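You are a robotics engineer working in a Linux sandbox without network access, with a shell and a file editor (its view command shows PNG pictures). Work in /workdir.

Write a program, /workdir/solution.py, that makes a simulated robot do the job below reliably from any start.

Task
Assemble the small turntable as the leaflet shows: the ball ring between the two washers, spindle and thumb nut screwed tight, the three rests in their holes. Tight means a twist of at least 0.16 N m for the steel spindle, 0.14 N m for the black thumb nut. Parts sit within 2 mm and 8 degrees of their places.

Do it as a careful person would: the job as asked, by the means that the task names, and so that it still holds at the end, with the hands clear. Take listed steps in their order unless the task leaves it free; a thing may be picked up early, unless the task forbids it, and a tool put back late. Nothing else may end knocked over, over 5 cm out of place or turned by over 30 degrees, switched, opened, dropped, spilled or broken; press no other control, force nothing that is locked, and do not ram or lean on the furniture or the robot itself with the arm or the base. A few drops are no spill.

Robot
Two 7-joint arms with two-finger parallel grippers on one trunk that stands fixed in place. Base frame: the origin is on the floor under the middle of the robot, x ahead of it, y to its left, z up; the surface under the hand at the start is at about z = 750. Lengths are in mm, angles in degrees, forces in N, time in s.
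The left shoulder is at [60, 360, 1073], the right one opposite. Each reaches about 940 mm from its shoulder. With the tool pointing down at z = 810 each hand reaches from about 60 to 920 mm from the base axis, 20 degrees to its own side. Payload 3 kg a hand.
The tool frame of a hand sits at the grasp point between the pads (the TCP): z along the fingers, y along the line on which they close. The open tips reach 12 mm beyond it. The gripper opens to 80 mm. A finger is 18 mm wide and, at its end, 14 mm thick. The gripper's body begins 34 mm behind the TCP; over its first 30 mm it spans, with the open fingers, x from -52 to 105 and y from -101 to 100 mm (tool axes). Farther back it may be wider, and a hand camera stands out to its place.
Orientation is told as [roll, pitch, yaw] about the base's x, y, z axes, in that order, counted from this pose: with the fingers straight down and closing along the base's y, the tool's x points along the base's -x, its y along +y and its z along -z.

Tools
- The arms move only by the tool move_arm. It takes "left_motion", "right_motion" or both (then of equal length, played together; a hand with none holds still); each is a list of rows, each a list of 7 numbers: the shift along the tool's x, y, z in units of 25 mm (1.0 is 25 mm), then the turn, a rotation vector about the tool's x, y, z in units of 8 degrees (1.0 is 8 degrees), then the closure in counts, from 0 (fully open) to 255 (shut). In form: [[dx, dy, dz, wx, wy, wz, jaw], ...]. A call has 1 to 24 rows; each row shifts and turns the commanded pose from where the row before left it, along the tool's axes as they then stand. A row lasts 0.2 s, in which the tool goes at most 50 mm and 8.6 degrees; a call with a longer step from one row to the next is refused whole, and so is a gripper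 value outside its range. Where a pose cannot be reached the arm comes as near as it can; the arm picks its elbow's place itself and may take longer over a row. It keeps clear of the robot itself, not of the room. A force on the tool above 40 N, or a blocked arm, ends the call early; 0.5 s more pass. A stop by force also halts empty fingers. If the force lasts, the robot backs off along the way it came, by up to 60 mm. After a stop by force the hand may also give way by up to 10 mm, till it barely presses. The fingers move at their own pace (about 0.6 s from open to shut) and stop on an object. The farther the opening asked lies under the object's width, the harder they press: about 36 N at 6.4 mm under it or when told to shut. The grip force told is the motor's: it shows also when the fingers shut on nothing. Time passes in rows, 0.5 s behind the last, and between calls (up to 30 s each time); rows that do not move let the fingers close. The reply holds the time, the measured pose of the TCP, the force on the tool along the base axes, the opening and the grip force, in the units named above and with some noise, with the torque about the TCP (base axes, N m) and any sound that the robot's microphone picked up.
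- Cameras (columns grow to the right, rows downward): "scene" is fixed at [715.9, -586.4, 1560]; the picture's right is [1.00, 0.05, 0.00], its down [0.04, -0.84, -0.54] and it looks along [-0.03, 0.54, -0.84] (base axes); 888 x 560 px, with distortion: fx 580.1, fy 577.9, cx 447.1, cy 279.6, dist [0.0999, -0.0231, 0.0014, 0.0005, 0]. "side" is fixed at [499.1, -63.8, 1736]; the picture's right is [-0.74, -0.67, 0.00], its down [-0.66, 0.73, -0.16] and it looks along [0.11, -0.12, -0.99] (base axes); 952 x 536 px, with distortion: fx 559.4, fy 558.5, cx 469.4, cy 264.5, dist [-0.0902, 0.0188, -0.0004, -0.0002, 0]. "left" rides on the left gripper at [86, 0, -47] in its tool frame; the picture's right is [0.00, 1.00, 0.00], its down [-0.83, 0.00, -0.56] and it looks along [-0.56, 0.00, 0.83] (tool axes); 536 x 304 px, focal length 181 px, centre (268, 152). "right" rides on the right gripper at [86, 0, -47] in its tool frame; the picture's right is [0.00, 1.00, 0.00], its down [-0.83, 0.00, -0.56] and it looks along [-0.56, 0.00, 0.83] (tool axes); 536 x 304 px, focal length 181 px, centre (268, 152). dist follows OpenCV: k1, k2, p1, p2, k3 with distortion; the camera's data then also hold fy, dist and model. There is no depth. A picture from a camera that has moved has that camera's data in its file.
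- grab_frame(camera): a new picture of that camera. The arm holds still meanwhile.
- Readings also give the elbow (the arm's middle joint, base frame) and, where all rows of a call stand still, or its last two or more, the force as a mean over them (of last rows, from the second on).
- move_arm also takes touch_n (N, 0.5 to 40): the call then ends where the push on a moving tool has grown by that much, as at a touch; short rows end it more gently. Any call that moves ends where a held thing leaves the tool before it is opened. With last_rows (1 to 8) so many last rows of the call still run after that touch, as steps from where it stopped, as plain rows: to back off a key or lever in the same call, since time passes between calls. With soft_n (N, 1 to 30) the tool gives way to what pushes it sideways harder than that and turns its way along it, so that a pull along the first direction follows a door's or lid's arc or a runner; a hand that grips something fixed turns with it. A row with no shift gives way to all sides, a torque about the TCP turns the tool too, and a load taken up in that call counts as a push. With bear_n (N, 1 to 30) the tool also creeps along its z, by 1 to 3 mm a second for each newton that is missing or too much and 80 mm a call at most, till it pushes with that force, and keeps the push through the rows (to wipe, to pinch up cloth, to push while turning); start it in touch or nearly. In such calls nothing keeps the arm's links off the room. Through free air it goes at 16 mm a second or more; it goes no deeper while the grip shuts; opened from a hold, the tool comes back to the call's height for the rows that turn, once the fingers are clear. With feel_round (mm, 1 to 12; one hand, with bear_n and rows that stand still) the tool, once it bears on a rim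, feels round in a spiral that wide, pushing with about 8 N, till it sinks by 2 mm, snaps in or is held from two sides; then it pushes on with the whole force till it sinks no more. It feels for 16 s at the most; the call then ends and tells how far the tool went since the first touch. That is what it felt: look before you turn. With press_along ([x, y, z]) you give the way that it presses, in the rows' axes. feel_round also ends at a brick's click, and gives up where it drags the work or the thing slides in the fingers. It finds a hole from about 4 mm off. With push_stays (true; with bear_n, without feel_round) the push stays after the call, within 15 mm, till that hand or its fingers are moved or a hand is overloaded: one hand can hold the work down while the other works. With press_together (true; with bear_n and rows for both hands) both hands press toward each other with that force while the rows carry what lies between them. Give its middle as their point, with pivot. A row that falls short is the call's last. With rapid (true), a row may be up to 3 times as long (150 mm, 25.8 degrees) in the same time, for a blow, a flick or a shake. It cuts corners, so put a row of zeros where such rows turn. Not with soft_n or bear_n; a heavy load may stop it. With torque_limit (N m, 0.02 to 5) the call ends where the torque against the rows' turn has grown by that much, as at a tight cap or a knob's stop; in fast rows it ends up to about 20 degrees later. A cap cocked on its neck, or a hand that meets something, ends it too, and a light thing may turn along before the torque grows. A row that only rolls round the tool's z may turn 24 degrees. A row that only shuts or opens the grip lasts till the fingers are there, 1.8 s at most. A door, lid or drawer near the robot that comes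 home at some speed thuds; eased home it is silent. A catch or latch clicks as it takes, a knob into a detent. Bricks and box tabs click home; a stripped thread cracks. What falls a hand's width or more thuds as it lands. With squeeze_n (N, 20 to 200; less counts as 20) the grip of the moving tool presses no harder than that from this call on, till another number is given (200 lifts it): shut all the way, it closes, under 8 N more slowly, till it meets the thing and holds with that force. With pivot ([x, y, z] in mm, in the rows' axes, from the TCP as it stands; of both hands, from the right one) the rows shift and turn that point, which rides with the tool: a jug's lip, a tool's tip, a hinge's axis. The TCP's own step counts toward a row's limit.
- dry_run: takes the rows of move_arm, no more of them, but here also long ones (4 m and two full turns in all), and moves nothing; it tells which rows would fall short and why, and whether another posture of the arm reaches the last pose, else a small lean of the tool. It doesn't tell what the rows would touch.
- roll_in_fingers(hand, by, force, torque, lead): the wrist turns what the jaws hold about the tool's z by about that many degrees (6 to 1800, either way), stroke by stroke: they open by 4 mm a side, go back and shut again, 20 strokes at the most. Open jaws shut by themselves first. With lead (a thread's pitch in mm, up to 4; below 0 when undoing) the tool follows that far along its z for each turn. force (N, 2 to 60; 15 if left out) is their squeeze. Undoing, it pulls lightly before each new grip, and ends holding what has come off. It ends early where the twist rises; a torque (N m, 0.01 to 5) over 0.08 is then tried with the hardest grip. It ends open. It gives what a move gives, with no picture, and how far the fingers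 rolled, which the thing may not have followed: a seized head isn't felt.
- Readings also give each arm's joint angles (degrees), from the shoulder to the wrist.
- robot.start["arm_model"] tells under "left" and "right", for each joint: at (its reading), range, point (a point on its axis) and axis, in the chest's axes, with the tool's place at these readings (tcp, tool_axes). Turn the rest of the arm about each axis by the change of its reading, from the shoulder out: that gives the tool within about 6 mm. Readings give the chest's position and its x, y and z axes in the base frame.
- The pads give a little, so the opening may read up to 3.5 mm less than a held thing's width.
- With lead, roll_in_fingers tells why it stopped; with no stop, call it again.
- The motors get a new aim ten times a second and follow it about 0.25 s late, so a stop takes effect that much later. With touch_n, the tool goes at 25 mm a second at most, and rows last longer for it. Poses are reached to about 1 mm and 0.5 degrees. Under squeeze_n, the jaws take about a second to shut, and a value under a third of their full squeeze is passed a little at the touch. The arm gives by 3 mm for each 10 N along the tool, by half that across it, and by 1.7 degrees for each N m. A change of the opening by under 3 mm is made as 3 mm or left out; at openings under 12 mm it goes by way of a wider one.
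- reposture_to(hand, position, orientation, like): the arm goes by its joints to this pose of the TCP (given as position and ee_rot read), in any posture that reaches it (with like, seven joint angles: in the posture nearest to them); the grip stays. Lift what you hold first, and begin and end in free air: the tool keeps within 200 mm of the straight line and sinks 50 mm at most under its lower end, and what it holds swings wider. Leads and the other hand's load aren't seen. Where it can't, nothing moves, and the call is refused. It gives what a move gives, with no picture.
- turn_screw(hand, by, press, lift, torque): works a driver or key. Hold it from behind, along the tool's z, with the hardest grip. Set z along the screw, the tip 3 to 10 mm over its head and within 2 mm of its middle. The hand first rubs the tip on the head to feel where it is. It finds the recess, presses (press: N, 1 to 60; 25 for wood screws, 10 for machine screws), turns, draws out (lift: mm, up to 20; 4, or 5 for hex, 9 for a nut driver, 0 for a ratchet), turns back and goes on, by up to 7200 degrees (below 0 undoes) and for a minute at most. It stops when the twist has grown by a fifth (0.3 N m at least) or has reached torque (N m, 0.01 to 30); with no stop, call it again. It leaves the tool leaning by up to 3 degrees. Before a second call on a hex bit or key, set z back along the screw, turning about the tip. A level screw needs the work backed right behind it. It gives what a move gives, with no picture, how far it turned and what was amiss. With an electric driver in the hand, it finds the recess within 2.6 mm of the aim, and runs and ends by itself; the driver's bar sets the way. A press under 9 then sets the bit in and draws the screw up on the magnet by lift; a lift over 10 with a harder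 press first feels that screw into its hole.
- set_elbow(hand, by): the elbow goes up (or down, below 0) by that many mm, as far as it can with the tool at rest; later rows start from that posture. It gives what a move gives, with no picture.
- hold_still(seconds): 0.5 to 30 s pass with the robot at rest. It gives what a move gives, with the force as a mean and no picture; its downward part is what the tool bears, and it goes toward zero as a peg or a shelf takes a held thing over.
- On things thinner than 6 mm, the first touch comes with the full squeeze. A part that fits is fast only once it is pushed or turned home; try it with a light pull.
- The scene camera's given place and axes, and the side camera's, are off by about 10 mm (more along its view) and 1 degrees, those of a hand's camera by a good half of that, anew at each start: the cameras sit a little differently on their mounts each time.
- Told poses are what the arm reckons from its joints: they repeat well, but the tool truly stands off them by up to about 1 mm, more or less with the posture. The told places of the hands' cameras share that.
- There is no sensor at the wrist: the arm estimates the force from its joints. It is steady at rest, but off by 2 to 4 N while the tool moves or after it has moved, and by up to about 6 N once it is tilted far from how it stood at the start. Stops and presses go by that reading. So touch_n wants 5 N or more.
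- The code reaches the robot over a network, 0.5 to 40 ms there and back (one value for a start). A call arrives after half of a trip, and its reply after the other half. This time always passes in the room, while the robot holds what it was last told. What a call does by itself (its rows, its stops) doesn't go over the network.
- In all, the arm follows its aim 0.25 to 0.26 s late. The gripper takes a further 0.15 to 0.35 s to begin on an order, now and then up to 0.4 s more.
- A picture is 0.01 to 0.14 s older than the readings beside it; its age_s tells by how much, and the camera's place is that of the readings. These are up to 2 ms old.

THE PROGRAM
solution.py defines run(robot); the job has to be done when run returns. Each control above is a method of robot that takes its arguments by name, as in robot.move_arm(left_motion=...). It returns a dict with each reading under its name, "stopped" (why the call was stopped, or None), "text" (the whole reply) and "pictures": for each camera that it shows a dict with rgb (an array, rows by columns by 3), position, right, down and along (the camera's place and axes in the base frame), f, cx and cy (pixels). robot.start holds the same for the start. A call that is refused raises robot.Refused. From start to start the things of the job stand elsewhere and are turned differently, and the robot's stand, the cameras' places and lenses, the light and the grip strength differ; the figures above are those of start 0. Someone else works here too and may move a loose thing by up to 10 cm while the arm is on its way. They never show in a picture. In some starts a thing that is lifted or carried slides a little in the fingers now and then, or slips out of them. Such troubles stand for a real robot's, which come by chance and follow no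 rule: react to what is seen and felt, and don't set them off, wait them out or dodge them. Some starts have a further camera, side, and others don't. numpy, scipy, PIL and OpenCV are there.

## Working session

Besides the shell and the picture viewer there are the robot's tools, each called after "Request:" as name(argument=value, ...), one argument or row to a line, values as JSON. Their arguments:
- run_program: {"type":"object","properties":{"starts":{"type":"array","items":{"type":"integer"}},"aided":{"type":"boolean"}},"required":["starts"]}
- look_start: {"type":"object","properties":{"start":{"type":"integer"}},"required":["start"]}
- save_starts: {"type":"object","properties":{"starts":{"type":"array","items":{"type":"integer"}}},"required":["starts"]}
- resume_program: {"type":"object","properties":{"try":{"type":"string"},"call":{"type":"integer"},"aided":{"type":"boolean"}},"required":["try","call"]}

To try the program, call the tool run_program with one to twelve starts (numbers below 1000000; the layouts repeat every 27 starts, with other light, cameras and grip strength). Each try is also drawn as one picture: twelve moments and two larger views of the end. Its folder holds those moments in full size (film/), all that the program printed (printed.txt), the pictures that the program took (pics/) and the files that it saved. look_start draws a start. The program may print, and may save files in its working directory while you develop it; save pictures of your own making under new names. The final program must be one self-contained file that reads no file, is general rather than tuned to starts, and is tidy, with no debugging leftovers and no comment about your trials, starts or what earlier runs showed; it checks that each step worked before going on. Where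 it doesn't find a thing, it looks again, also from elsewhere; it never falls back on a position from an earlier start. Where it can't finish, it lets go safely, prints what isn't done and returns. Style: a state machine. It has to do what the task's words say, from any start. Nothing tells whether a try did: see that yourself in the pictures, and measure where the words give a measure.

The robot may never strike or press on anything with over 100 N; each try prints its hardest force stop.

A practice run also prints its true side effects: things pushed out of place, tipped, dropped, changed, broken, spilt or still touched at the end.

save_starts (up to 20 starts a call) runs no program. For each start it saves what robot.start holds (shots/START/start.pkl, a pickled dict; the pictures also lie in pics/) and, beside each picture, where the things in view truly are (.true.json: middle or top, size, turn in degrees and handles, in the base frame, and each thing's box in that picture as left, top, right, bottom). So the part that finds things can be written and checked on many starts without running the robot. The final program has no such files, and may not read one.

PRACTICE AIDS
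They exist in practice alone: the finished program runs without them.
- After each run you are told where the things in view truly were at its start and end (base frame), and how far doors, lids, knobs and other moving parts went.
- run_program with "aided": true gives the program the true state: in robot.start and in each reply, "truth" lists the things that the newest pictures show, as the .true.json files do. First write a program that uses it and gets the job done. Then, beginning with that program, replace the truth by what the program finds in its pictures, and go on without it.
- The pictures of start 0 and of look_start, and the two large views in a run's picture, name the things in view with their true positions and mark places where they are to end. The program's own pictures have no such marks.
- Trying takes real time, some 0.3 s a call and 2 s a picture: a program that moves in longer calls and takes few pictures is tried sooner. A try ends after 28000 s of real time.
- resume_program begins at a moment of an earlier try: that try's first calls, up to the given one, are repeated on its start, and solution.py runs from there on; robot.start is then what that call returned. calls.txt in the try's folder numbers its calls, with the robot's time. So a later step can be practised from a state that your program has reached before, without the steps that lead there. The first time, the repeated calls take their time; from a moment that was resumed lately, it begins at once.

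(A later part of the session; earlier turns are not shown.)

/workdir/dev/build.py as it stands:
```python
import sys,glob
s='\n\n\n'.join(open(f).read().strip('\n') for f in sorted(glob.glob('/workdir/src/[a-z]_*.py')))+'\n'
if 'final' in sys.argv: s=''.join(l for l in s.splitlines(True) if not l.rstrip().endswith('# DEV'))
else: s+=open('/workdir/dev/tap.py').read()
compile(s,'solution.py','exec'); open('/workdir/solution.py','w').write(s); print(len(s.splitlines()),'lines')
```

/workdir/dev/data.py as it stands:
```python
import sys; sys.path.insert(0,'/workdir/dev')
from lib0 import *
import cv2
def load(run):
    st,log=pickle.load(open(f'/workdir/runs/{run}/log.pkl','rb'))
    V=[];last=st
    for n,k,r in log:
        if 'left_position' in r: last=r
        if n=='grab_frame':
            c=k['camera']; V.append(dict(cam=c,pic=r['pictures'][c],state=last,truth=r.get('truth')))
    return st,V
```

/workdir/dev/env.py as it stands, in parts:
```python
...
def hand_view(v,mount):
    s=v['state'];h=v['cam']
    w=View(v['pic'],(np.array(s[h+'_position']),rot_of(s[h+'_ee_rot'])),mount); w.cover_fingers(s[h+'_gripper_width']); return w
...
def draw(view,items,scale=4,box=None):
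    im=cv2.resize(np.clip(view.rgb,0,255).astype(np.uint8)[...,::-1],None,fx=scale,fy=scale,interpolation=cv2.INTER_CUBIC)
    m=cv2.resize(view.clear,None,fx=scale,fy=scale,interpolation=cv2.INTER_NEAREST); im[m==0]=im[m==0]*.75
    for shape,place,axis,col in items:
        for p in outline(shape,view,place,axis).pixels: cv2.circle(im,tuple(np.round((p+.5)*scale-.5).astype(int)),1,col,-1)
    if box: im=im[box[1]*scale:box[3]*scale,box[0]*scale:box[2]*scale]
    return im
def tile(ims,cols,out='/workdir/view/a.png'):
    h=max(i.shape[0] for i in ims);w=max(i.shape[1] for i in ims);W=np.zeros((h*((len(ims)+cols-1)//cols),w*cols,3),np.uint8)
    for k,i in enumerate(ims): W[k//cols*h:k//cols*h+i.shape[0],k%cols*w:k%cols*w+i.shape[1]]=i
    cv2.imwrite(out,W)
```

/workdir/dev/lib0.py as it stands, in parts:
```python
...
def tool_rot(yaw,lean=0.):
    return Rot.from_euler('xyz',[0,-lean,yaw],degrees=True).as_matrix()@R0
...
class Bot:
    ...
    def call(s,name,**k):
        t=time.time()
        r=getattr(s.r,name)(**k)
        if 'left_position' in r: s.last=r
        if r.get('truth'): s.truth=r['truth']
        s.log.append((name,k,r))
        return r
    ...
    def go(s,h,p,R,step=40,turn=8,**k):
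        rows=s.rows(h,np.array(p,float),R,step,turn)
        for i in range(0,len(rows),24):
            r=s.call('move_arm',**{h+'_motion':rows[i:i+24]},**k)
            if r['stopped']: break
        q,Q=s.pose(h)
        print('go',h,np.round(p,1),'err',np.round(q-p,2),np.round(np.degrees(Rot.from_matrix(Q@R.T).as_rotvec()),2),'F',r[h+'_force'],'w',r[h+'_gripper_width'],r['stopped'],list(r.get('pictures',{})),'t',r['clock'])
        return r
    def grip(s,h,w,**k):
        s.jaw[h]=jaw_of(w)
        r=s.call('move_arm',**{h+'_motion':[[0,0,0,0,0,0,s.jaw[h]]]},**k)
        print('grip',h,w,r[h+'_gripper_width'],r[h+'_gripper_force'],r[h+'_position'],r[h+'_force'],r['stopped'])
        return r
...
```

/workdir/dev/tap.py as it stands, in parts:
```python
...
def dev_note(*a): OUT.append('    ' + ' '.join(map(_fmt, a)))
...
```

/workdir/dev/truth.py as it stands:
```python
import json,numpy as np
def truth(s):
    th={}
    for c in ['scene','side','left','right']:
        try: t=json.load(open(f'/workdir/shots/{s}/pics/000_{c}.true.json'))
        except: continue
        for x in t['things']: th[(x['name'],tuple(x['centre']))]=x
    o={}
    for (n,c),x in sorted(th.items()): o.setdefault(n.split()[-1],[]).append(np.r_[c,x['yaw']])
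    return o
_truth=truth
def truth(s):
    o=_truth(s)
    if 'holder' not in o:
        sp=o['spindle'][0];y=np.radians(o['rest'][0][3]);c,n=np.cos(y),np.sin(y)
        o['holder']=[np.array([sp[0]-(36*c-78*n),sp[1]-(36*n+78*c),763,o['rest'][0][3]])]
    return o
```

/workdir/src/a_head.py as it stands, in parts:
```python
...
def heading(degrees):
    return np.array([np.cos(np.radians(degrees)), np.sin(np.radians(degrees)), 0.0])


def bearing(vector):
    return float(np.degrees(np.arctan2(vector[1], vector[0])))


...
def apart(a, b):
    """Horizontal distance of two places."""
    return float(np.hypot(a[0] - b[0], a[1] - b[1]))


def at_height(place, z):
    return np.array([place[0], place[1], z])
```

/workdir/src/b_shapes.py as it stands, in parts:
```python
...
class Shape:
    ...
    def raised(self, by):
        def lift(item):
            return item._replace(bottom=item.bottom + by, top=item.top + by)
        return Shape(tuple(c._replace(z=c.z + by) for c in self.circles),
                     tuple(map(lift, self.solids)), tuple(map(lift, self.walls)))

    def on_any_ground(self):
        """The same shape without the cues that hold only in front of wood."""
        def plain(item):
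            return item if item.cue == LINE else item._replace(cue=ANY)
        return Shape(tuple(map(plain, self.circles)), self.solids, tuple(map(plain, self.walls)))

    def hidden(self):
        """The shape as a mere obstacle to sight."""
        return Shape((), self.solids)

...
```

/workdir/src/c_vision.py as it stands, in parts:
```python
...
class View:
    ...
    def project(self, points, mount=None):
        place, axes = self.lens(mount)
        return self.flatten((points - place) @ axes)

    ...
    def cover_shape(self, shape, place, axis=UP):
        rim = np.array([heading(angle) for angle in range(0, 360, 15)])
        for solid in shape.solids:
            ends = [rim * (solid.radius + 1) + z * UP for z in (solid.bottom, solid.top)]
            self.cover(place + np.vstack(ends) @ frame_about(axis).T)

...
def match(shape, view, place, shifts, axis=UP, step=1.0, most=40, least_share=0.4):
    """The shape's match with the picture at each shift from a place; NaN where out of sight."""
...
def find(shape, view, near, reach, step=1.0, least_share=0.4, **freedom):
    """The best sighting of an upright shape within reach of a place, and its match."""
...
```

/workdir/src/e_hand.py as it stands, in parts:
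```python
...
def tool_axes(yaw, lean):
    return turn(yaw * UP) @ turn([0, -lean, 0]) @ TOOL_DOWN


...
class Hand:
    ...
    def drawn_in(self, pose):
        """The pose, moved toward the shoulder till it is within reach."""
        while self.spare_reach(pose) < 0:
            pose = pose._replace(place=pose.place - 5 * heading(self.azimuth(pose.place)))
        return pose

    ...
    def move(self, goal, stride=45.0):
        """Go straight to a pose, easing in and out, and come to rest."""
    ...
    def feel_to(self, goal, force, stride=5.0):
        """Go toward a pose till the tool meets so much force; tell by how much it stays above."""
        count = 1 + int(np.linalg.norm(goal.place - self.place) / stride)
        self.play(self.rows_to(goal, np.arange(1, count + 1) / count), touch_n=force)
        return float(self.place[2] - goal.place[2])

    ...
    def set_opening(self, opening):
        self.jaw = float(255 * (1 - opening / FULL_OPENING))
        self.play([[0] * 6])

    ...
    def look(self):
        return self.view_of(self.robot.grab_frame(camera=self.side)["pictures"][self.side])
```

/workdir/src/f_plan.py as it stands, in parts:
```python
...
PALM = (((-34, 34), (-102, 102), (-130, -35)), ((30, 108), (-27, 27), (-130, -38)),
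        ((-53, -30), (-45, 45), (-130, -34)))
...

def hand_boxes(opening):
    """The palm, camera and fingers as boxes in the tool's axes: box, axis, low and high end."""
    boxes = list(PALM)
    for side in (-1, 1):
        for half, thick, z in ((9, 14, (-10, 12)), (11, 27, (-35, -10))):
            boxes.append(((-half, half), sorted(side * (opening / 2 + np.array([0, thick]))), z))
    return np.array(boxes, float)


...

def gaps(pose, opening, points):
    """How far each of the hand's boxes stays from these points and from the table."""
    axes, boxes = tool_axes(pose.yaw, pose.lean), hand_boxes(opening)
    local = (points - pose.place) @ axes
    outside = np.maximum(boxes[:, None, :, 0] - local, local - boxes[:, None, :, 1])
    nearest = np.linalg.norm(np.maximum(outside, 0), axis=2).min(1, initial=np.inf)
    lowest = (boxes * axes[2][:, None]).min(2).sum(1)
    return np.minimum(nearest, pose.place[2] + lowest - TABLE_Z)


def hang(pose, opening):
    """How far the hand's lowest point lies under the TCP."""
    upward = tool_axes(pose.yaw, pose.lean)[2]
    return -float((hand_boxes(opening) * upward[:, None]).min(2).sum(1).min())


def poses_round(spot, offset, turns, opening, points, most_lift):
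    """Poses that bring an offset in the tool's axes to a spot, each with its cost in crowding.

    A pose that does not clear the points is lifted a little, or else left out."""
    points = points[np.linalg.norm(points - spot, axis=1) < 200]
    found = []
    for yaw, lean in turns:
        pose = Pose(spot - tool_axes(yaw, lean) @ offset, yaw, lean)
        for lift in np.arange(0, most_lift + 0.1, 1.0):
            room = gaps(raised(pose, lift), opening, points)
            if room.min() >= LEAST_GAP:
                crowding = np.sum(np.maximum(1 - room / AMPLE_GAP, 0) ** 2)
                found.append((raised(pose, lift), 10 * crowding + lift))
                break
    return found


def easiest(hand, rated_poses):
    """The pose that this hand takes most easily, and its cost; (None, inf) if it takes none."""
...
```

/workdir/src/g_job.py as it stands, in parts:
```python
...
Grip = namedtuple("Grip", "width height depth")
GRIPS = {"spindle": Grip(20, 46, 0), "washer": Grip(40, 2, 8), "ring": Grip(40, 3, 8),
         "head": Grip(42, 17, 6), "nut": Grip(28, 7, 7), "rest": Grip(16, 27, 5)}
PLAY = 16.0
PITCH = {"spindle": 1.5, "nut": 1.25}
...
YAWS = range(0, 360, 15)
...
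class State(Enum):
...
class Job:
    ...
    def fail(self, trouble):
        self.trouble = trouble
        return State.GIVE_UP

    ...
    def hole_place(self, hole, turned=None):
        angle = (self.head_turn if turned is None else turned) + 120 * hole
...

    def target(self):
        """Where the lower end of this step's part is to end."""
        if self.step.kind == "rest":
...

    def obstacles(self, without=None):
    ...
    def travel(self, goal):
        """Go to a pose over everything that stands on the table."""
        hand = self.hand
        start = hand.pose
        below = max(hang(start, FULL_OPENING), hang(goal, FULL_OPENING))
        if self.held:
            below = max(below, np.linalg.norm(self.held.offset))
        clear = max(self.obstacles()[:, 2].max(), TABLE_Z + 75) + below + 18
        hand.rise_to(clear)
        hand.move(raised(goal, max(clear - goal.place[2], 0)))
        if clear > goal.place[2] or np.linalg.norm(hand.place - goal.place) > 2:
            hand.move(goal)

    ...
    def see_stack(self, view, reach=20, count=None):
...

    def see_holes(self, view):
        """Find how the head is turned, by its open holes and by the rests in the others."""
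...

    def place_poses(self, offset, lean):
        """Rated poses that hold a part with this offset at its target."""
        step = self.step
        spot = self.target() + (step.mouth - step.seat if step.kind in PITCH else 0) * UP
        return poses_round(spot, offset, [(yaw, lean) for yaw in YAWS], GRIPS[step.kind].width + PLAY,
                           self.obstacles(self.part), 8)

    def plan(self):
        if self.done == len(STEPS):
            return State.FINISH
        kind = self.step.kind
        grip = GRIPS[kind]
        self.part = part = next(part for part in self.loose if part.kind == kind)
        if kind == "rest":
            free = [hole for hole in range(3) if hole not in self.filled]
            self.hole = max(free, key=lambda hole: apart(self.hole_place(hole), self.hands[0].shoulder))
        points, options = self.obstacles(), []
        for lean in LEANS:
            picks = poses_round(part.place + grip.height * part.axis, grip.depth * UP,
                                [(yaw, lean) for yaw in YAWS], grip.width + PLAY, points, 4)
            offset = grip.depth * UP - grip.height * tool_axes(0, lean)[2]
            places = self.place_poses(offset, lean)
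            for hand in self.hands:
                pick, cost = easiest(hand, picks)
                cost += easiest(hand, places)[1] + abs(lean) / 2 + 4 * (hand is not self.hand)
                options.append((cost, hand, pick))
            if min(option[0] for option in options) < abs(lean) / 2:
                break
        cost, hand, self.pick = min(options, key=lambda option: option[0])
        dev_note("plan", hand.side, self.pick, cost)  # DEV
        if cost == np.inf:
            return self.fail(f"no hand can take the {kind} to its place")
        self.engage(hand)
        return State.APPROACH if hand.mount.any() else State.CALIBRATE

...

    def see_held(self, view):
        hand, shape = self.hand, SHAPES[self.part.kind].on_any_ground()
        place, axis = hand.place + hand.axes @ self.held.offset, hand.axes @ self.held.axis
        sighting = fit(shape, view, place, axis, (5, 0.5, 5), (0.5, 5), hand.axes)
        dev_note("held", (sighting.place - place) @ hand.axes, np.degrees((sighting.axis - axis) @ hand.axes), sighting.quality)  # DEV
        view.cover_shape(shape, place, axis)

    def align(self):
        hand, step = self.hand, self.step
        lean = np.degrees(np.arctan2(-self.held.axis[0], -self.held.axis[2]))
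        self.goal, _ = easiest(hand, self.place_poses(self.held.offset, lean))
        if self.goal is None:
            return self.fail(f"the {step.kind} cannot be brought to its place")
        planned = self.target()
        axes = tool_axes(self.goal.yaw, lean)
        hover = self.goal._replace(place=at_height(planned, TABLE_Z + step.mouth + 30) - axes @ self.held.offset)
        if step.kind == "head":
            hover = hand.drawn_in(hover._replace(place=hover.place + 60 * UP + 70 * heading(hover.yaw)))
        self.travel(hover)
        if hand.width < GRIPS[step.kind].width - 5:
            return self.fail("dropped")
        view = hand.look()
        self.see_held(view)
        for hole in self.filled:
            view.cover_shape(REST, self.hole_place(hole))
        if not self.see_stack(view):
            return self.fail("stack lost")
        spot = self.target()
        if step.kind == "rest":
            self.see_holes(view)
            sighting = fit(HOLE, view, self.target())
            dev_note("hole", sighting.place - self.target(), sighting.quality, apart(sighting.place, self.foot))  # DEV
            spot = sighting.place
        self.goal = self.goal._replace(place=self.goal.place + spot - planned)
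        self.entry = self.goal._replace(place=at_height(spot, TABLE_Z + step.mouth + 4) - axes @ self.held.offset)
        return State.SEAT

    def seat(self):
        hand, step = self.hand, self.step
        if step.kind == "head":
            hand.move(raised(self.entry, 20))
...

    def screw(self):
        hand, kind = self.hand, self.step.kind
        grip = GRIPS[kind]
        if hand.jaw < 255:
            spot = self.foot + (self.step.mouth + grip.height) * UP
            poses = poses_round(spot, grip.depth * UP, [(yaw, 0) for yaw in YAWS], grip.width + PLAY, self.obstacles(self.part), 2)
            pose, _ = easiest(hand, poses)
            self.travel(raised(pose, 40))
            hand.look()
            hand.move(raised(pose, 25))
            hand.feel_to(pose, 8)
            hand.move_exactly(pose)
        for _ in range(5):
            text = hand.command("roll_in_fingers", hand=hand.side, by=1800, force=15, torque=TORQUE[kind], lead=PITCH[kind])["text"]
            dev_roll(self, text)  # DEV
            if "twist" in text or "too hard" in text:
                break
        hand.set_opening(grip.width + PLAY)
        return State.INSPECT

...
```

```bash
cd /workdir; python - <<'EOF'
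p='/workdir/src/f_plan.py';s=open(p).read()
s=s.replace('''def hand_boxes(opening):
    """The palm, camera and fingers as boxes in the tool's axes: box, axis, low and high end."""
    boxes = list(PALM)
    for side in (-1, 1):
        for half, thick, z in ((9, 14, (-10, 12)), (11, 27, (-35, -10))):
            boxes.append(((-half, half), sorted(side * (opening / 2 + np.array([0, thick]))), z))
''','''def hand_boxes(openings):
    """The palm, the camera and what the fingers sweep between two openings, as boxes in the
    tool's axes: box, axis, low and high end."""
    boxes = list(PALM)
    for side in (-1, 1):
        for half, thick, z in ((9, 14, (-10, 12)), (11, 27, (-35, -10))):
            boxes.append(((-half, half), sorted(side * (np.array(openings) / 2 + [0, thick])), z))
''')
s=s.replace('def gaps(pose, opening, points)','def gaps(pose, openings, points)').replace('tool_axes(pose.yaw, pose.lean), hand_boxes(opening)','tool_axes(pose.yaw, pose.lean), hand_boxes(openings)')
s=s.replace('def hang(pose, opening):','def hang(pose):').replace('(hand_boxes(opening) * upward','(hand_boxes((0, FULL_OPENING)) * upward')
s=s.replace('turns, opening, points','turns, openings, points').replace('gaps(raised(pose, lift), opening, points)','gaps(raised(pose, lift), openings, points)')
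open(p,'w').write(s)
p='/workdir/src/g_job.py';s=open(p).read()
s=s.replace('''GRIPS = {"spindle": Grip(20, 46, 0), "washer": Grip(40, 2, 8), "ring": Grip(40, 3, 8),
         "head": Grip(42, 17, 6), "nut": Grip(28, 7, 7), "rest": Grip(16, 27, 5)}''','''GRIPS = {"spindle": Grip(20, 41, 0), "washer": Grip(40, 2, 4), "ring": Grip(40, 3, 3),
         "head": Grip(42, 17, 6), "nut": Grip(28, 7, 7), "rest": Grip(16, 25, 0)}''')
s=s.replace("max(hang(start, FULL_OPENING), hang(goal, FULL_OPENING))","max(hang(start), hang(goal))")
s=s.replace('''    def place_poses(self, offset, lean):
        """Rated poses that hold a part with this offset at its target."""
        step = self.step
        spot = self.target() + (step.mouth - step.seat if step.kind in PITCH else 0) * UP
        return poses_round(spot, offset, [(yaw, lean) for yaw in YAWS], GRIPS[step.kind].width + PLAY,
                           self.obstacles(self.part), 8)
''','''    def place_poses(self, offset, lean, yaws=YAWS):
        """Rated poses that hold a part with this offset at its target."""
        step, width = self.step, GRIPS[self.step.kind].width
        spot = self.target() + (step.mouth - step.seat if step.kind in PITCH else 0) * UP
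        return poses_round(spot, offset, [(yaw, lean) for yaw in yaws], (width - 2, width + PLAY),
                           self.obstacles(self.part), 14 if step.kind in ("washer", "ring") else 0)
''')
s=s.replace("for yaw in YAWS], grip.width + PLAY, points, 4)","for yaw in YAWS], [grip.width + PLAY] * 2, points, 5)")
s=s.replace("for yaw in YAWS], grip.width + PLAY, self.obstacles(self.part), 2)","for yaw in YAWS], [grip.width + PLAY] * 2, self.obstacles(self.part), 2)")
a=s.index("    def see_held(");b=s.index("    def screw(")
s=s[:a]+'''    def see_held(self, view):
        hand, shape = self.hand, SHAPES[self.part.kind].on_any_ground()
        place, axis = hand.place + hand.axes @ self.held.offset, hand.axes @ self.held.axis
        drops = np.arange(-3, 20, 0.5)[:, None] * -UP
        start = place + drops[np.nanargmax(match(shape, view, place, drops, axis, least_share=0))]
        slid = fit(shape, view, start, axis, (0, 0, 5))
        free = fit(shape, view, start, axis, (5, 0.5, 5), (0.5, 5), hand.axes)
        dev_note("held", slid.place[2] - place[2], slid.quality, "free", (free.place - slid.place) @ hand.axes, np.degrees((free.axis - axis) @ hand.axes), free.quality)  # DEV
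        if abs(slid.place[2] - place[2]) > 1.5:
            self.held = self.held._replace(offset=(slid.place - hand.place) @ hand.axes)
        view.cover_shape(shape, slid.place, axis)

    def align(self):
        hand, step = self.hand, self.step
        lean = np.degrees(np.arctan2(-self.held.axis[0], -self.held.axis[2]))
        pose, _ = easiest(hand, self.place_poses(self.held.offset, lean))
        if pose is None:
            return self.fail(f"the {step.kind} cannot be brought to its place")
        axes = tool_axes(pose.yaw, lean)
        hover = pose._replace(place=at_height(self.target(), TABLE_Z + step.mouth + 30) - axes @ self.held.offset)
        if step.kind == "head":
            hover = hand.drawn_in(hover._replace(place=hover.place + 60 * UP + 70 * heading(hover.yaw)))
        self.travel(hover)
        if hand.width < GRIPS[step.kind].width - 5:
            return self.fail("dropped")
        view = hand.look()
        self.see_held(view)
        for hole in self.filled:
            view.cover_shape(REST, self.hole_place(hole))
        if not self.see_stack(view):
            return self.fail("stack lost")
        if step.kind == "rest":
            self.see_holes(view)
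            sighting = fit(HOLE, view, self.target())
            dev_note("hole", sighting.place - self.target(), sighting.quality, apart(sighting.place, self.foot))  # DEV
            self.head_turn = bearing(sighting.place - self.foot) - 120 * self.hole
            self.foot = self.foot + sighting.place - self.target()
        self.goal, _ = easiest(hand, self.place_poses(self.held.offset, lean, [pose.yaw]))
        return State.SEAT if self.goal else State.ALIGN

    def seat(self):
        hand, step = self.hand, self.step
        lowest = self.goal.place[2] + tool_axes(*self.goal[1:])[2] @ self.held.offset
        entry = raised(self.goal, TABLE_Z + step.mouth - lowest)
        hand.move(raised(entry, 20))
        for above in (12, 6, 2):
            if hand.feel_to(raised(entry, above), 8, 3) > 2:
                break
            dev_note("entry", above, hand.place - entry.place)  # DEV
        beyond = 0 if step.kind in ("washer", "ring") else 3
        short = hand.feel_to(raised(self.goal, -beyond), 8, 3) - beyond
        dev_note("seat", short, hand.place - self.goal.place, hand.readings[f"{hand.side}_force"], str(hand.readings["stopped"])[:20], [l for l in hand.readings["text"].split("\\n") if "sound" in l])  # DEV
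        if short > 2 and step.kind in ("head", "rest") or short > 25:
            return State.ALIGN
        if step.kind not in PITCH or abs(self.goal.lean) > 3:
            hand.set_opening(GRIPS[step.kind].width + PLAY)
        self.held = None
        return State.SCREW if step.kind in PITCH else State.INSPECT

'''+s[b:]
open(p,'w').write(s)
EOF
python dev/build.py
```

```text
1161 lines
```

Request:
run_program(
  starts=[3],
  aided=true,
)

```text
start 3: the program ran to its end; ended at 322 s after 115 calls; force stops 0; side effects: none; picture: runs/015_start3/film.png
truly, at the start (base frame, mm): iron turntable foot middle [535.0, 29.0, 767.0], turned -20.0 degrees; steel washer middle [659.0, -72.0, 776.0], turned -80.0 degrees; brass ball ring middle [793.0, -48.0, 777.0], turned -80.0 degrees; steel washer middle [726.0, -60.0, 776.0], turned -80.0 degrees; turntable head middle [586.0, 228.0, 761.0], turned -42.0 degrees; red pot rest middle [749.0, -131.0, 777.0], turned -80.0 degrees; red pot rest middle [703.0, -139.0, 777.0], turned -80.0 degrees; red pot rest middle [658.0, -147.0, 777.0], turned -80.0 degrees; steel spindle middle [816.0, -119.0, 791.0], turned 100.0 degrees; black thumb nut middle [408.0, 69.0, 755.0], turned 58.0 degrees; small turntable leaflet middle [846.0, 301.0, 883.0], turned -46.0 degrees
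truly, at the end (base frame, mm): iron turntable foot middle [533.0, 28.0, 767.0], turned -23.0 degrees; steel washer middle [659.0, -73.0, 776.0], turned -71.0 degrees; brass ball ring middle [534.0, 28.0, 803.0], turned -57.0 degrees; steel washer middle [533.0, 28.0, 798.0], turned -84.0 degrees; turntable head middle [586.0, 228.0, 761.0], turned -42.0 degrees; red pot rest middle [749.0, -131.0, 777.0], turned -80.0 degrees; red pot rest middle [703.0, -139.0, 777.0], turned -80.0 degrees; red pot rest middle [658.0, -147.0, 777.0], turned -80.0 degrees; steel spindle middle [533.0, 28.0, 809.0], turned -136.0 degrees; black thumb nut middle [408.0, 69.0, 755.0], turned 58.0 degrees; parts holder middle [732.0, -97.0, 763.0], turned -80.0 degrees; small turntable leaflet middle [846.0, 301.0, 883.0], turned -46.0 degrees
Traceback (most recent call last):
  File "solution.py", line 1156, in run
    try: _run(TAP)
         ~~~~^^^^^
  File "solution.py", line 1125, in run
    Job(robot).run()
    ~~~~~~~~~~~~~~^^
  File "solution.py", line 810, in run
    state = handlers[state]()
  File "solution.py", line 1015, in grasp
    hand.move(raised(hand.pose, 15), stride=6)
    ~~~~~~~~~^^^^^^^^^^^^^^^^^^^^^^^^^^^^^^^^^
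  File "solution.py", line 619, in move
    raise Blocked(f"the {self.side} hand did not get to {np.round(goal.place)}")
<run_path>.Blocked: the right hand did not get to [658. -71. 794.]
```

```bash
cd /workdir; cat runs/015_start3/notes.txt | cut -c1-220
```

```text
#0 t0 0 spindle SURVEY 
    cal [528.1   24.08 750.  ] 0.49 0.58
    cal [540.39  21.4  750.  ] 0.45 0.58
    cal [540.97  30.96 750.  ] 0.51 0.61
    cal [531.75  38.13 750.  ] 0.43 0.59
    mount [ 1.87  6.52 -3.54 -0.18 -0.02 -0.65] [534.64  28.99 750.  ] 0.99
#14 t30 0 spindle PLAN foot[535, 29, 767]t0 spindle[816, -119, 791]t0
    plan right ([ 815.31 -120.36  798.  ] 15.00 8) 16.59
#14 t30 0 spindle APPROACH 
    part [ 0.    1.47 -0.  ] 0.88 0.86
#18 t44 0 spindle GRASP foot[535, 29, 767]t0 spindle[816, -119, 791]t0
    grasp -0.10 [ 0.09 -0.11  0.3 ] 19.80
    held -0.03 0.58 free [ 1.59  0.01 -0.51] [-0.75 -0.01  0.11] 0.81
#24 t51 0 spindle ALIGN 
    held -10.94 0.48 free [ 1.14  0.09 -1.24] [-0.31 -0.04  0.04] 0.48
    stack [ 0.27  0.15 -0.  ] 0.98 0.73
#28 t56 0 spindle SEAT foot[535, 29, 767]t0 spindle[535, 29, 849]t0
    entry 12 [-0.22  0.3  12.86]
    entry 6 [-0.42  0.3   5.06]
    entry 2 [-0.22  0.2   2.36]
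    seat -3.04 [ 0.28  0.   -3.04] (-1.40 -2.10 -3.40) None ()
#34 t63 0 spindle SCREW 
    roll [534.5  29.3 821.5] -96.10 (fingers rolled: 1040.0)
    roll [534.6  28.9 818.8] -96.50 (fingers rolled: 900.0)
    roll [533.8  27.9 819.4] 52.40 (fingers rolled: 184.0 stopped: the twist at the wrist rose to the torque asked for)
#47 t236 0 spindle INSPECT 
    stack [-0.96 -1.32 -0.  ] 1.00 0.70
    inspect [-0.03 -0.26  0.08] [-0.36 -0.08] 0.89
#50 t240 1 washer PLAN foot[533, 28, 767]t0 washer[659, -72, 776]t0 washer[726, -60, 776]t0
    plan right ([726.69 -59.48 780.  ] 45.00 0) 49.18
#50 t240 1 washer APPROACH 
    part [-1.34 -0.69  0.  ] 0.99 0.93
#54 t246 1 washer GRASP foot[533, 28, 767]t0 washer[659, -72, 776]t0 washer[726, -60, 776]t0
    grasp 0.70 [-0.36  0.46 -0.5 ] 38.70
    held 0.10 0.82 free [-0.27  0.05  0.26] [ 0.59 -0.26 -0.  ] 0.81
#60 t254 1 washer ALIGN 
    held -0.20 0.75 free [ 0.59 -0.13 -0.38] [ 0.46 -0.17 -0.  ] 0.83
    stack [-0.32 -0.09 -0.  ] 0.95 0.72
#63 t258 1 washer SEAT foot[533, 28, 767]t0 washer[659, -72, 776]t0 washer[534, 28, 875]t1
    entry 12 [-0.28 -0.08 11.8 ]
    entry 6 [-0.58  0.02  5.9 ]
    entry 2 [ 0.52 -0.28  1.7 ]
    seat 25.80 [ 0.52  0.22 25.8 ] (0.40 -1.60 -1.70) stopped in row 8 (ri ()
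#68 t264 1 washer ALIGN 
    held -6.12 0.33 free [ 5.62 -0.07 -4.27] [-5.03  0.01  0.26] 0.33
    stack [ 0.05  0.06 -0.  ] 0.97 0.71
#71 t266 1 washer SEAT foot[533, 28, 767]t0 washer[659, -72, 776]t0 washer[535, 27, 876]t19
    entry 12 [-0.54  0.17 11.18]
    entry 6 [-0.24  0.17  6.08]
    entry 2 [-0.14 -0.63  2.38]
    seat 24.68 [ 0.36  0.27 24.68] (-0.60 -0.90 -0.60) stopped in row 11 (r ()
#77 t274 1 washer INSPECT 
    stack [ 0.21  0.05 -0.  ] 1.00 0.70
    inspect [-0.46 -0.01 -2.66] [-1.1   0.14] 0.68
#81 t278 2 ring PLAN foot[533, 28, 767]t0 ring[793, -48, 777]t0
    plan right ([793.45 -48.95 780.97] 15.00 8) 50.08
#81 t278 2 ring APPROACH 
    part [-1.89  1.12 -0.  ] 0.88 0.73
#85 t285 2 ring GRASP foot[533, 28, 767]t0 ring[793, -48, 777]t0
    grasp 0.23 [-0.36 -0.18 -0.07] 39.00
    held -0.37 0.92 free [-1.04 -0.05  0.59] [ 0.88  0.08 -0.12] 0.95
#92 t293 2 ring ALIGN 
    held -0.47 0.97 free [-1.45 -0.1   0.85] [ 1.01  0.07 -0.13] 0.98
    stack [-0.18  0.03 -0.  ] 0.95 0.64
#95 t297 2 ring SEAT foot[533, 28, 767]t0 ring[535, 27, 876]t0
    entry 12 [-0.14  0.1  11.8 ]
    entry 6 [0.06 0.1  5.5 ]
    entry 2 [-0.14  0.    2.  ]
    seat 0.50 [-0.54 -0.4   0.5 ] (-4.70 -4.30 1.00) None ()
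#101 t306 2 ring INSPECT 
    stack [ 0.26  0.33 -0.  ] 0.95 0.65
    inspect [ 0.2  -0.3  -0.45] [-1.34  0.14] 0.80
#105 t310 3 washer PLAN foot[533, 28, 767]t0 washer[659, -72, 776]t0 washer[533, 28, 798]t0
    plan right ([659.53 -70.11 780.  ] 30.00 0) 41.11
#105 t310 3 washer APPROACH 
    part [-1.09 -1.91 -0.  ] 0.90 0.93
#109 t316 3 washer GRASP foot[533, 28, 767]t0 washer[659, -72, 776]t0 washer[533, 28, 798]t0
    grasp 0.40 [-0.04  0.72 -0.6 ] 38.20
    held 0.06 0.83 free [-0.65 -0.06  0.37] [ 0.94 -0.21  0.01] 0.89
Traceback (most recent call last):
  File "solution.py", line 1156, in run
    try: _run(TAP)
         ~~~~^^^^^
  File "solution.py", line 1125, in run
    Job(robot).run()
    ~~~~~~~~~~~~~~^^
  File "solution.py", line 810, in run
    state = handlers[state]()
  File "solution.py", line 1015, in grasp
    hand.move(raised(hand.pose, 15), stride=6)
    ~~~~~~~~~^^^^^^^^^^^^^^^^^^^^^^^^^^^^^^^^^
  File "solution.py", line 619, in move
    raise Blocked(f"the {self.side} hand did not get to {np.round(goal.place)}")
<run_path>.Blocked: the right hand did not get to [658. -71. 794.]
```

```bash
cd /workdir; cat > dev/calls.py <<'EOF'
import sys,pickle,glob,numpy as np
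run=glob.glob(f'/workdir/runs/{sys.argv[1]}*')[0];st,log=pickle.load(open(run+'/log.pkl','rb'));h=sys.argv[4] if len(sys.argv)>4 else 'right'
for i in range(int(sys.argv[2]),min(len(log),int(sys.argv[3]))):
    n,k,r=log[i]
    if n=='grab_frame': print(i,n,k,[(t['name'].split()[-1],t['centre'],t['tilt']) for t in r.get('truth',[]) if t['name'].split()[-1] in sys.argv[5:]]);continue
    m=k.get(h+'_motion');extra=[l for l in r['text'].split('\n') if not l.startswith(('left','right','chest','clock'))]
    print(i,n,(len(m),np.round(np.sum(m,0)[:3]*25,1).tolist(),round(m[0][6])) if m else '',{a:b for a,b in k.items() if 'motion' not in a},r[h+'_position'],r[h+'_ee_rot'],'F',r[h+'_force'],'w',r[h+'_gripper_width'],r[h+'_gripper_force'],' '.join(extra)[:200])
EOF
python dev/calls.py 015 107 120; python dev/calls.py 015 63 70
```

```text
107 move_arm (1, [0.0, 0.0, 0.0], 77) {} [659.5, -69.9, 830.2] [-0.3, -0.2, 30.2] F [-2.4, -2.3, -0.4] w 56.2 0.0 
108 grab_frame {'camera': 'right'} []
109 move_arm (3, [2.1, -1.2, 25.2], 77) {} [658.9, -72.6, 804.9] [0.4, 0.1, 29.7] F [-0.8, -2.8, -1.0] w 56.2 0.1 
110 move_arm (5, [0.1, 0.7, 24.9], 77) {'touch_n': 8} [658.4, -72.2, 780.4] [-0.1, -0.1, 30.1] F [-1.8, -0.8, -1.1] w 56.2 0.0 
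111 move_arm (3, [-0.1, 0.1, 0.4], 77) {} [658.2, -72.2, 779.3] [-0.1, -0.1, 30.1] F [-1.3, 0.2, -1.2] w 56.2 0.2 
112 move_arm (1, [0.0, 0.0, 0.0], 255) {} [658.4, -71.3, 779.4] [-0.1, -0.1, 30.1] F [-1.2, -1.1, -0.2] w 38.2 32.2 
113 grab_frame {'camera': 'right'} []
114 move_arm (6, [-0.0, -0.0, -15.0], 255) {} [658.1, -71.6, 795.1] [-0.1, -0.1, 30.0] F [-1.7, -1.3, -2.0] w 18.2 0.1 stopped in row 5 (right hand): the held thing left the tool; the commanded pose is now the measured one
63 move_arm (3, [0.2, 0.2, 9.6], 255) {} [534.2, 27.9, 869.1] [-0.1, -0.4, 45.0] F [-0.8, -0.6, -1.1] w 38.5 31.3 
64 move_arm (3, [0.5, 0.3, 8.1], 255) {'touch_n': 8} [533.4, 27.7, 860.8] [-0.1, -0.4, 45.0] F [-1.2, -2.1, -0.3] w 38.5 31.7 
65 move_arm (2, [-0.2, -0.1, 5.8], 255) {'touch_n': 8} [533.1, 27.8, 854.9] [0.3, -0.7, 45.0] F [-3.1, -2.3, -0.6] w 38.5 31.2 
66 move_arm (2, [-0.4, -0.4, 3.9], 255) {'touch_n': 8} [534.2, 27.5, 850.7] [-0.1, -0.4, 45.0] F [-0.7, -1.4, 0.2] w 38.5 31.4 
67 move_arm (14, [0.4, 0.6, 40.2], 255) {'touch_n': 8} [534.2, 28.0, 836.3] [-0.1, -0.4, 45.0] F [0.4, -1.6, -1.7] w 38.2 30.1 stopped in row 8 (right hand): the force on the tool changed by as much as was asked; the commanded pose now lies on the row's line, as far along as the tool got
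68 move_arm (4, [-0.3, -0.0, -36.8], 255) {} [533.7, 28.2, 873.2] [0.2, 0.0, 45.0] F [-0.6, -2.4, -1.2] w 38.2 30.8 
69 move_arm (3, [0.3, -0.3, -5.8], 255) {} [534.4, 27.0, 878.9] [-0.1, -0.4, 45.0] F [-1.5, -2.5, -1.2] w 38.2 30.3 
```

```bash
cd /workdir; cat >> dev/env.py <<'EOF'
def run_log(n):
    run=glob.glob(f'/workdir/runs/{n}*')[0];st,log=pickle.load(open(run+'/log.pkl','rb'));last=st;out={}
    for i,(name,k,r) in enumerate(log):
        if 'left_position' in r: last=r
        if name=='grab_frame': c=k['camera'];out[i]=dict(cam=c,pic=r['pictures'][c],state=last,truth=r.get('truth'))
    return st,out
EOF
cat > dev/t_held.py <<'EOF'
exec(open('/workdir/dev/env.py').read())
mount=np.array([1.87,6.52,-3.54,-0.18,-0.02,-0.65]);ims=[];st,V=run_log('015');print(list(V))
for i,k in [(22,'spindle'),(27,'spindle'),(58,'washer'),(62,'washer'),(70,'washer'),(90,'ring'),(94,'ring'),(113,'washer')]:
    v=hand_view(V[i],mount);p,R=v.tool;g=GRIPS[k]
    pl=p+R[:,2]*g.depth-g.height*UP
    ims.append(draw(v,[(SHAPES[k],pl,UP,(0,255,0))],4,(195,130,315,304) if k=='spindle' else (195,180,315,270)))
tile(ims[:2]+[np.vstack(ims[2:4]),np.vstack([ims[4],ims[7]]),np.vstack(ims[5:7])],5)
EOF
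python dev/t_held.py
```

```text
[2, 4, 6, 8, 11, 13, 17, 22, 27, 36, 49, 53, 58, 62, 70, 80, 84, 90, 94, 104, 108, 113]
```

View /workdir/view/a.png

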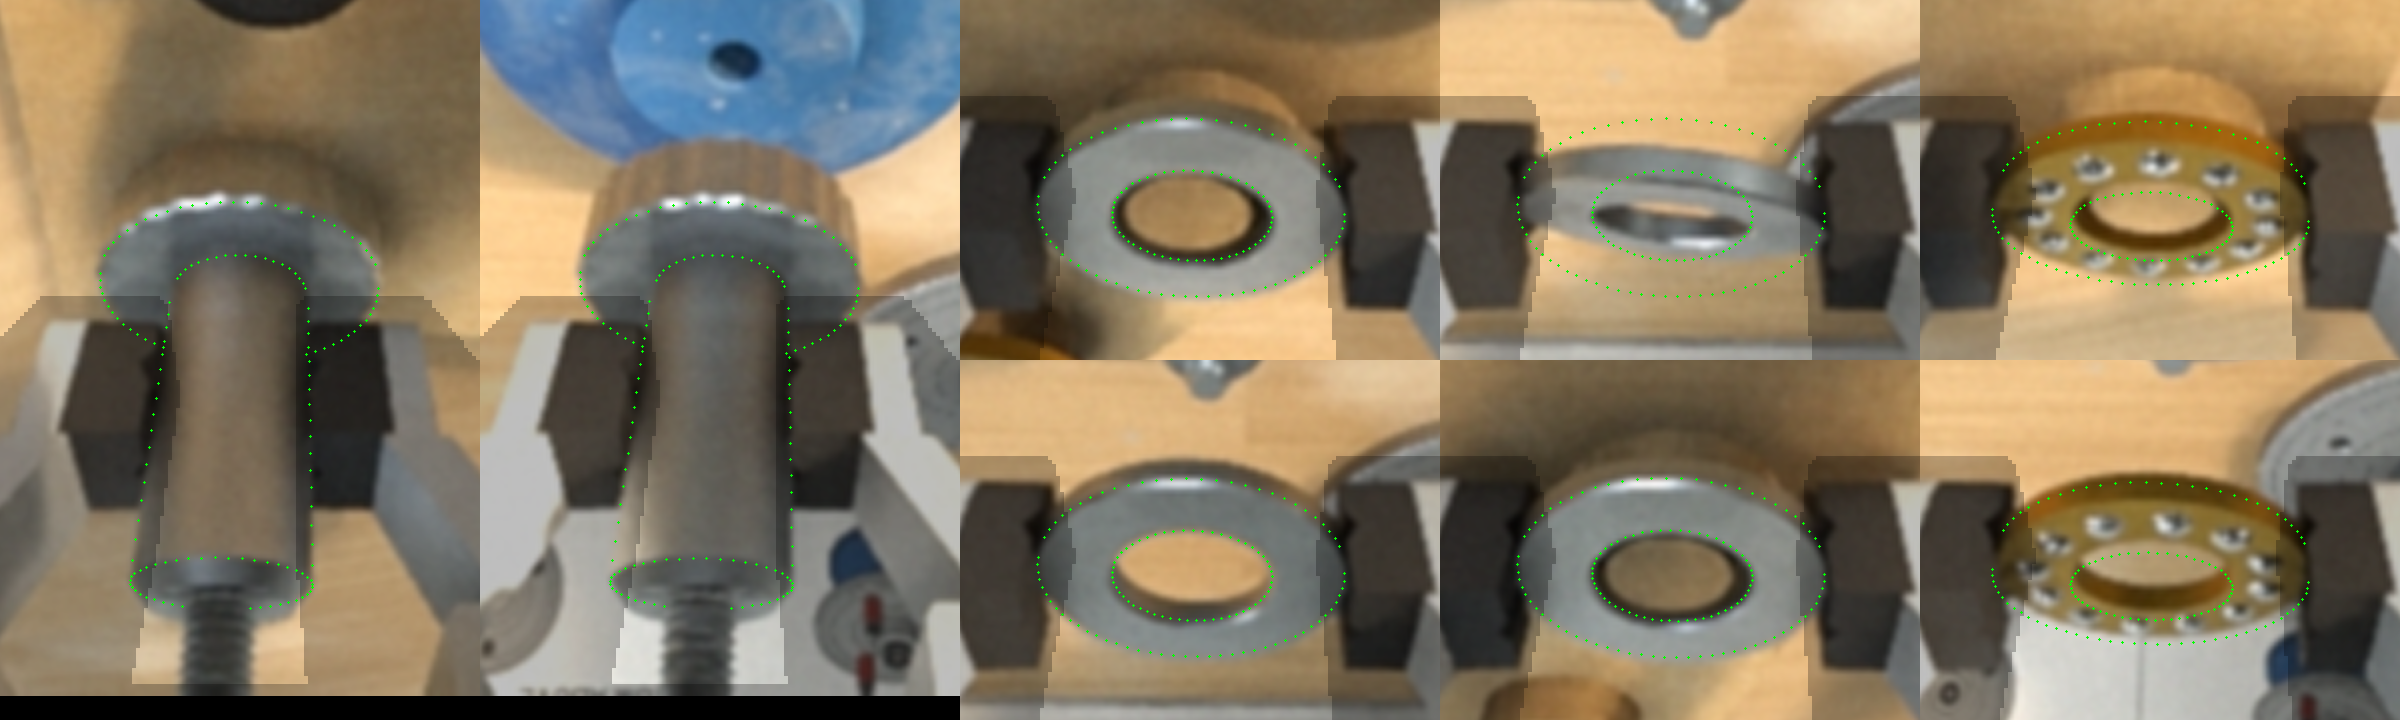

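```bash
cd /workdir; cat > dev/t_insp.py <<'EOF'
exec(open('/workdir/dev/env.py').read())
mount=np.array([1.87,6.52,-3.54,-0.18,-0.02,-0.65]);ims=[];st,V=run_log('015')
for i,k,z in [(49,'spindle',25),(80,'washer',46),(104,'ring',50)]:
    v=hand_view(V[i],mount);F=find(FOOT,v,np.array([533.5,28,750]),5)[0].place
    c=v.project(F+60*UP).astype(int)
    ims.append(draw(v,[(SHAPES[k]+SPINDLE.hidden().raised(25-z),F+z*UP,UP,(0,255,0))],7,(c[0]-45,c[1]-45,c[0]+45,c[1]+55)))
tile(ims,3)
EOF
python dev/t_insp.py
```

```text
(no output)
```

View /workdir/view/a.png

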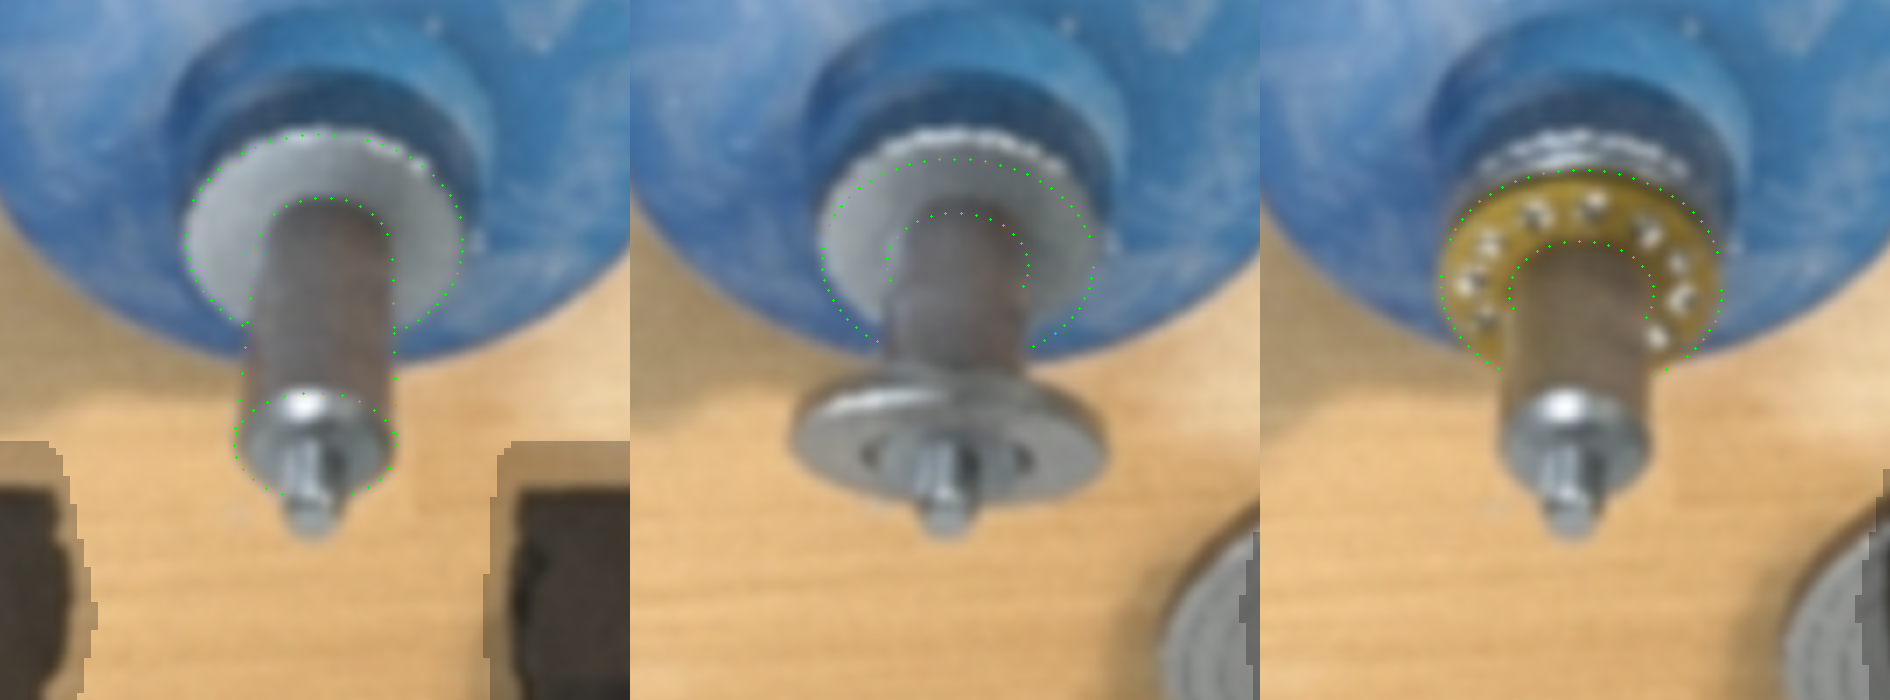

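```bash
cd /workdir; cat > dev/ex9.py <<'EOF'
def run(robot):
    b=Bot(robot); h='right'
    R=tool_rot(30); b.go(h,[640,-80,930],R); b.call('hold_still',seconds=.5)
    def seq(name,d,n,rows=1,still=0,**k):
        p0=b.pose(h)[0];o=[];dt=R.T@np.array(d,float)/25/rows
        for i in range(n):
            b.call('move_arm',right_motion=[[*map(float,dt),0,0,0,0]]*rows+[[0]*7]*still,**k); o.append(b.pose(h)[0]-p0-(i+1)*np.array(d))
        o=np.array(o); print('RES',name)
        for j in range(3): print('RES  ',' '.join('%5.1f'%v for v in o[:,j]))
    seq('still',[0,0,0],6)
    seq('down2',[0,0,-2],16)
    seq('down2 still',[0,0,-2],12,1,2)
    seq('down.7 touch',[0,0,-.7],12,touch_n=8)
    seq('x+.15',[.15,0,0],12); seq('x-.15',[-.15,0,0],12)
    seq('y+.15',[0,.15,0],12); seq('y-.15',[0,-.15,0],12)
EOF
cat dev/lib0.py dev/ex9.py > solution.py
```

```text
(no output)
```

Request:
run_program(
  starts=[3],
  aided=true,
)

```text
start 3: the program ran to its end; ended at 76 s after 96 calls; force stops 0; side effects: none; picture: runs/016_start3/film.png
truly, at the start (base frame, mm): iron turntable foot middle [535.0, 29.0, 767.0], turned -20.0 degrees; steel washer middle [659.0, -72.0, 776.0], turned -80.0 degrees; brass ball ring middle [793.0, -48.0, 777.0], turned -80.0 degrees; steel washer middle [726.0, -60.0, 776.0], turned -80.0 degrees; turntable head middle [586.0, 228.0, 761.0], turned -42.0 degrees; red pot rest middle [749.0, -131.0, 777.0], turned -80.0 degrees; red pot rest middle [703.0, -139.0, 777.0], turned -80.0 degrees; red pot rest middle [658.0, -147.0, 777.0], turned -80.0 degrees; steel spindle middle [816.0, -119.0, 791.0], turned 100.0 degrees; black thumb nut middle [408.0, 69.0, 755.0], turned 58.0 degrees; small turntable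 leaflet middle [846.0, 301.0, 883.0], turned -46.0 degrees
truly, at the end (base frame, mm): iron turntable foot middle [535.0, 29.0, 767.0], turned -20.0 degrees; steel washer middle [659.0, -72.0, 776.0], turned -80.0 degrees; brass ball ring middle [793.0, -48.0, 777.0], turned -80.0 degrees; steel washer middle [726.0, -60.0, 776.0], turned -80.0 degrees; turntable head middle [586.0, 228.0, 761.0], turned -42.0 degrees; red pot rest middle [749.0, -131.0, 777.0], turned -80.0 degrees; red pot rest middle [703.0, -139.0, 777.0], turned -80.0 degrees; red pot rest middle [658.0, -147.0, 777.0], turned -80.0 degrees; steel spindle middle [816.0, -119.0, 791.0], turned 100.0 degrees; black thumb nut middle [408.0, 69.0, 755.0], turned 58.0 degrees; parts holder middle [732.0, -97.0, 763.0], turned -80.0 degrees; small turntable leaflet middle [846.0, 301.0, 883.0], turned -46.0 degrees
go right [640 -80 930] err [0.3 0.1 0.1] [0.12 0.19 0.1 ] F [-2.6, -1.3, -0.1] w 80.1 None [] t 2.2
RES still
RES     0.0   0.0   0.0   0.0   0.0   0.0
RES     0.0   0.0   0.0   0.0  -0.1   0.0
RES     0.0   0.0   0.0   0.0   0.0   0.0
RES down2
RES     0.0  -0.1  -0.1  -0.2  -0.1   0.0   0.2   0.2   0.2   0.3   0.0  -0.1   0.2   0.1   0.1   0.1
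RES     0.1   0.0   0.1  -0.2   0.1   0.2   0.2   0.3   0.4   0.4   0.3   0.3   0.4   0.5   0.5   0.6
RES     1.0   0.7   0.7   0.5   0.2   1.1   0.3   0.3   0.9   0.6   0.8   0.7   0.1   0.1   0.8   0.4
RES down2 still
RES    -0.1   0.2   0.1  -0.1   0.0   0.0   0.1   0.0  -0.1   0.0  -0.1   0.0
RES     0.1  -0.4  -0.3  -0.1  -0.2  -0.1  -0.2   0.0  -0.1  -0.1   0.0   0.0
RES    -0.1   0.3   0.6   0.1   0.2   0.2   0.3   0.2   0.1   0.2   0.2   0.0
RES down.7 touch
RES     0.0   0.0  -0.1  -0.1  -0.2   0.0  -0.1  -0.1  -0.1  -0.1   0.0   0.0
RES    -0.1  -0.1  -0.1  -0.1  -0.1   0.0  -0.3  -0.2  -0.3  -0.2  -0.3  -0.3
RES     0.0   0.6   0.2   0.2   0.9   0.2  -0.2  -0.0   0.4   0.2  -0.3   0.5
RES x+.15
RES    -0.1  -0.3  -0.4  -0.6  -0.8  -0.9  -0.2  -0.3  -0.3  -0.5  -0.6  -0.8
RES     0.0   0.0   0.0   0.0   0.0   0.0  -0.1   0.0  -1.0  -0.9  -0.9  -0.9
RES     0.0   0.0   0.0   0.0   0.0   0.0   0.0   0.1  -0.3  -0.3  -0.3  -0.3
RES x-.15
RES     0.1   0.3   0.4   0.6   0.8   0.9   1.1   0.0   0.2   0.3   0.5   0.6
RES     0.0   0.0   0.0   0.0   0.0   0.0   0.0   0.9   0.8   0.8   0.9   0.8
RES     0.0   0.0   0.0   0.0   0.0   0.0   0.0   0.4   0.3   0.3   0.3   0.3
RES y+.15
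RES     0.0   0.0   0.0   0.0   0.0  -0.2  -0.2  -0.2  -0.2  -0.2  -0.2  -0.2
RES    -0.1  -0.2  -0.4  -0.6  -0.7   0.1  -0.1  -0.2  -0.3  -0.5  -0.6  -0.8
RES     0.0   0.0   0.0   0.0   0.0  -0.1  -0.2  -0.1  -0.1  -0.1  -0.1  -0.1
RES y-.15
RES     0.0   0.0   0.0   0.0   0.0   0.0   0.0   0.0   0.4   0.4   0.4   0.4
RES     0.1   0.3   0.4   0.6   0.8   0.9   1.1   1.2   0.2   0.4   0.5   0.7
RES     0.0   0.0   0.0   0.0   0.0   0.0   0.0   0.0   0.0   0.1   0.0   0.1
```

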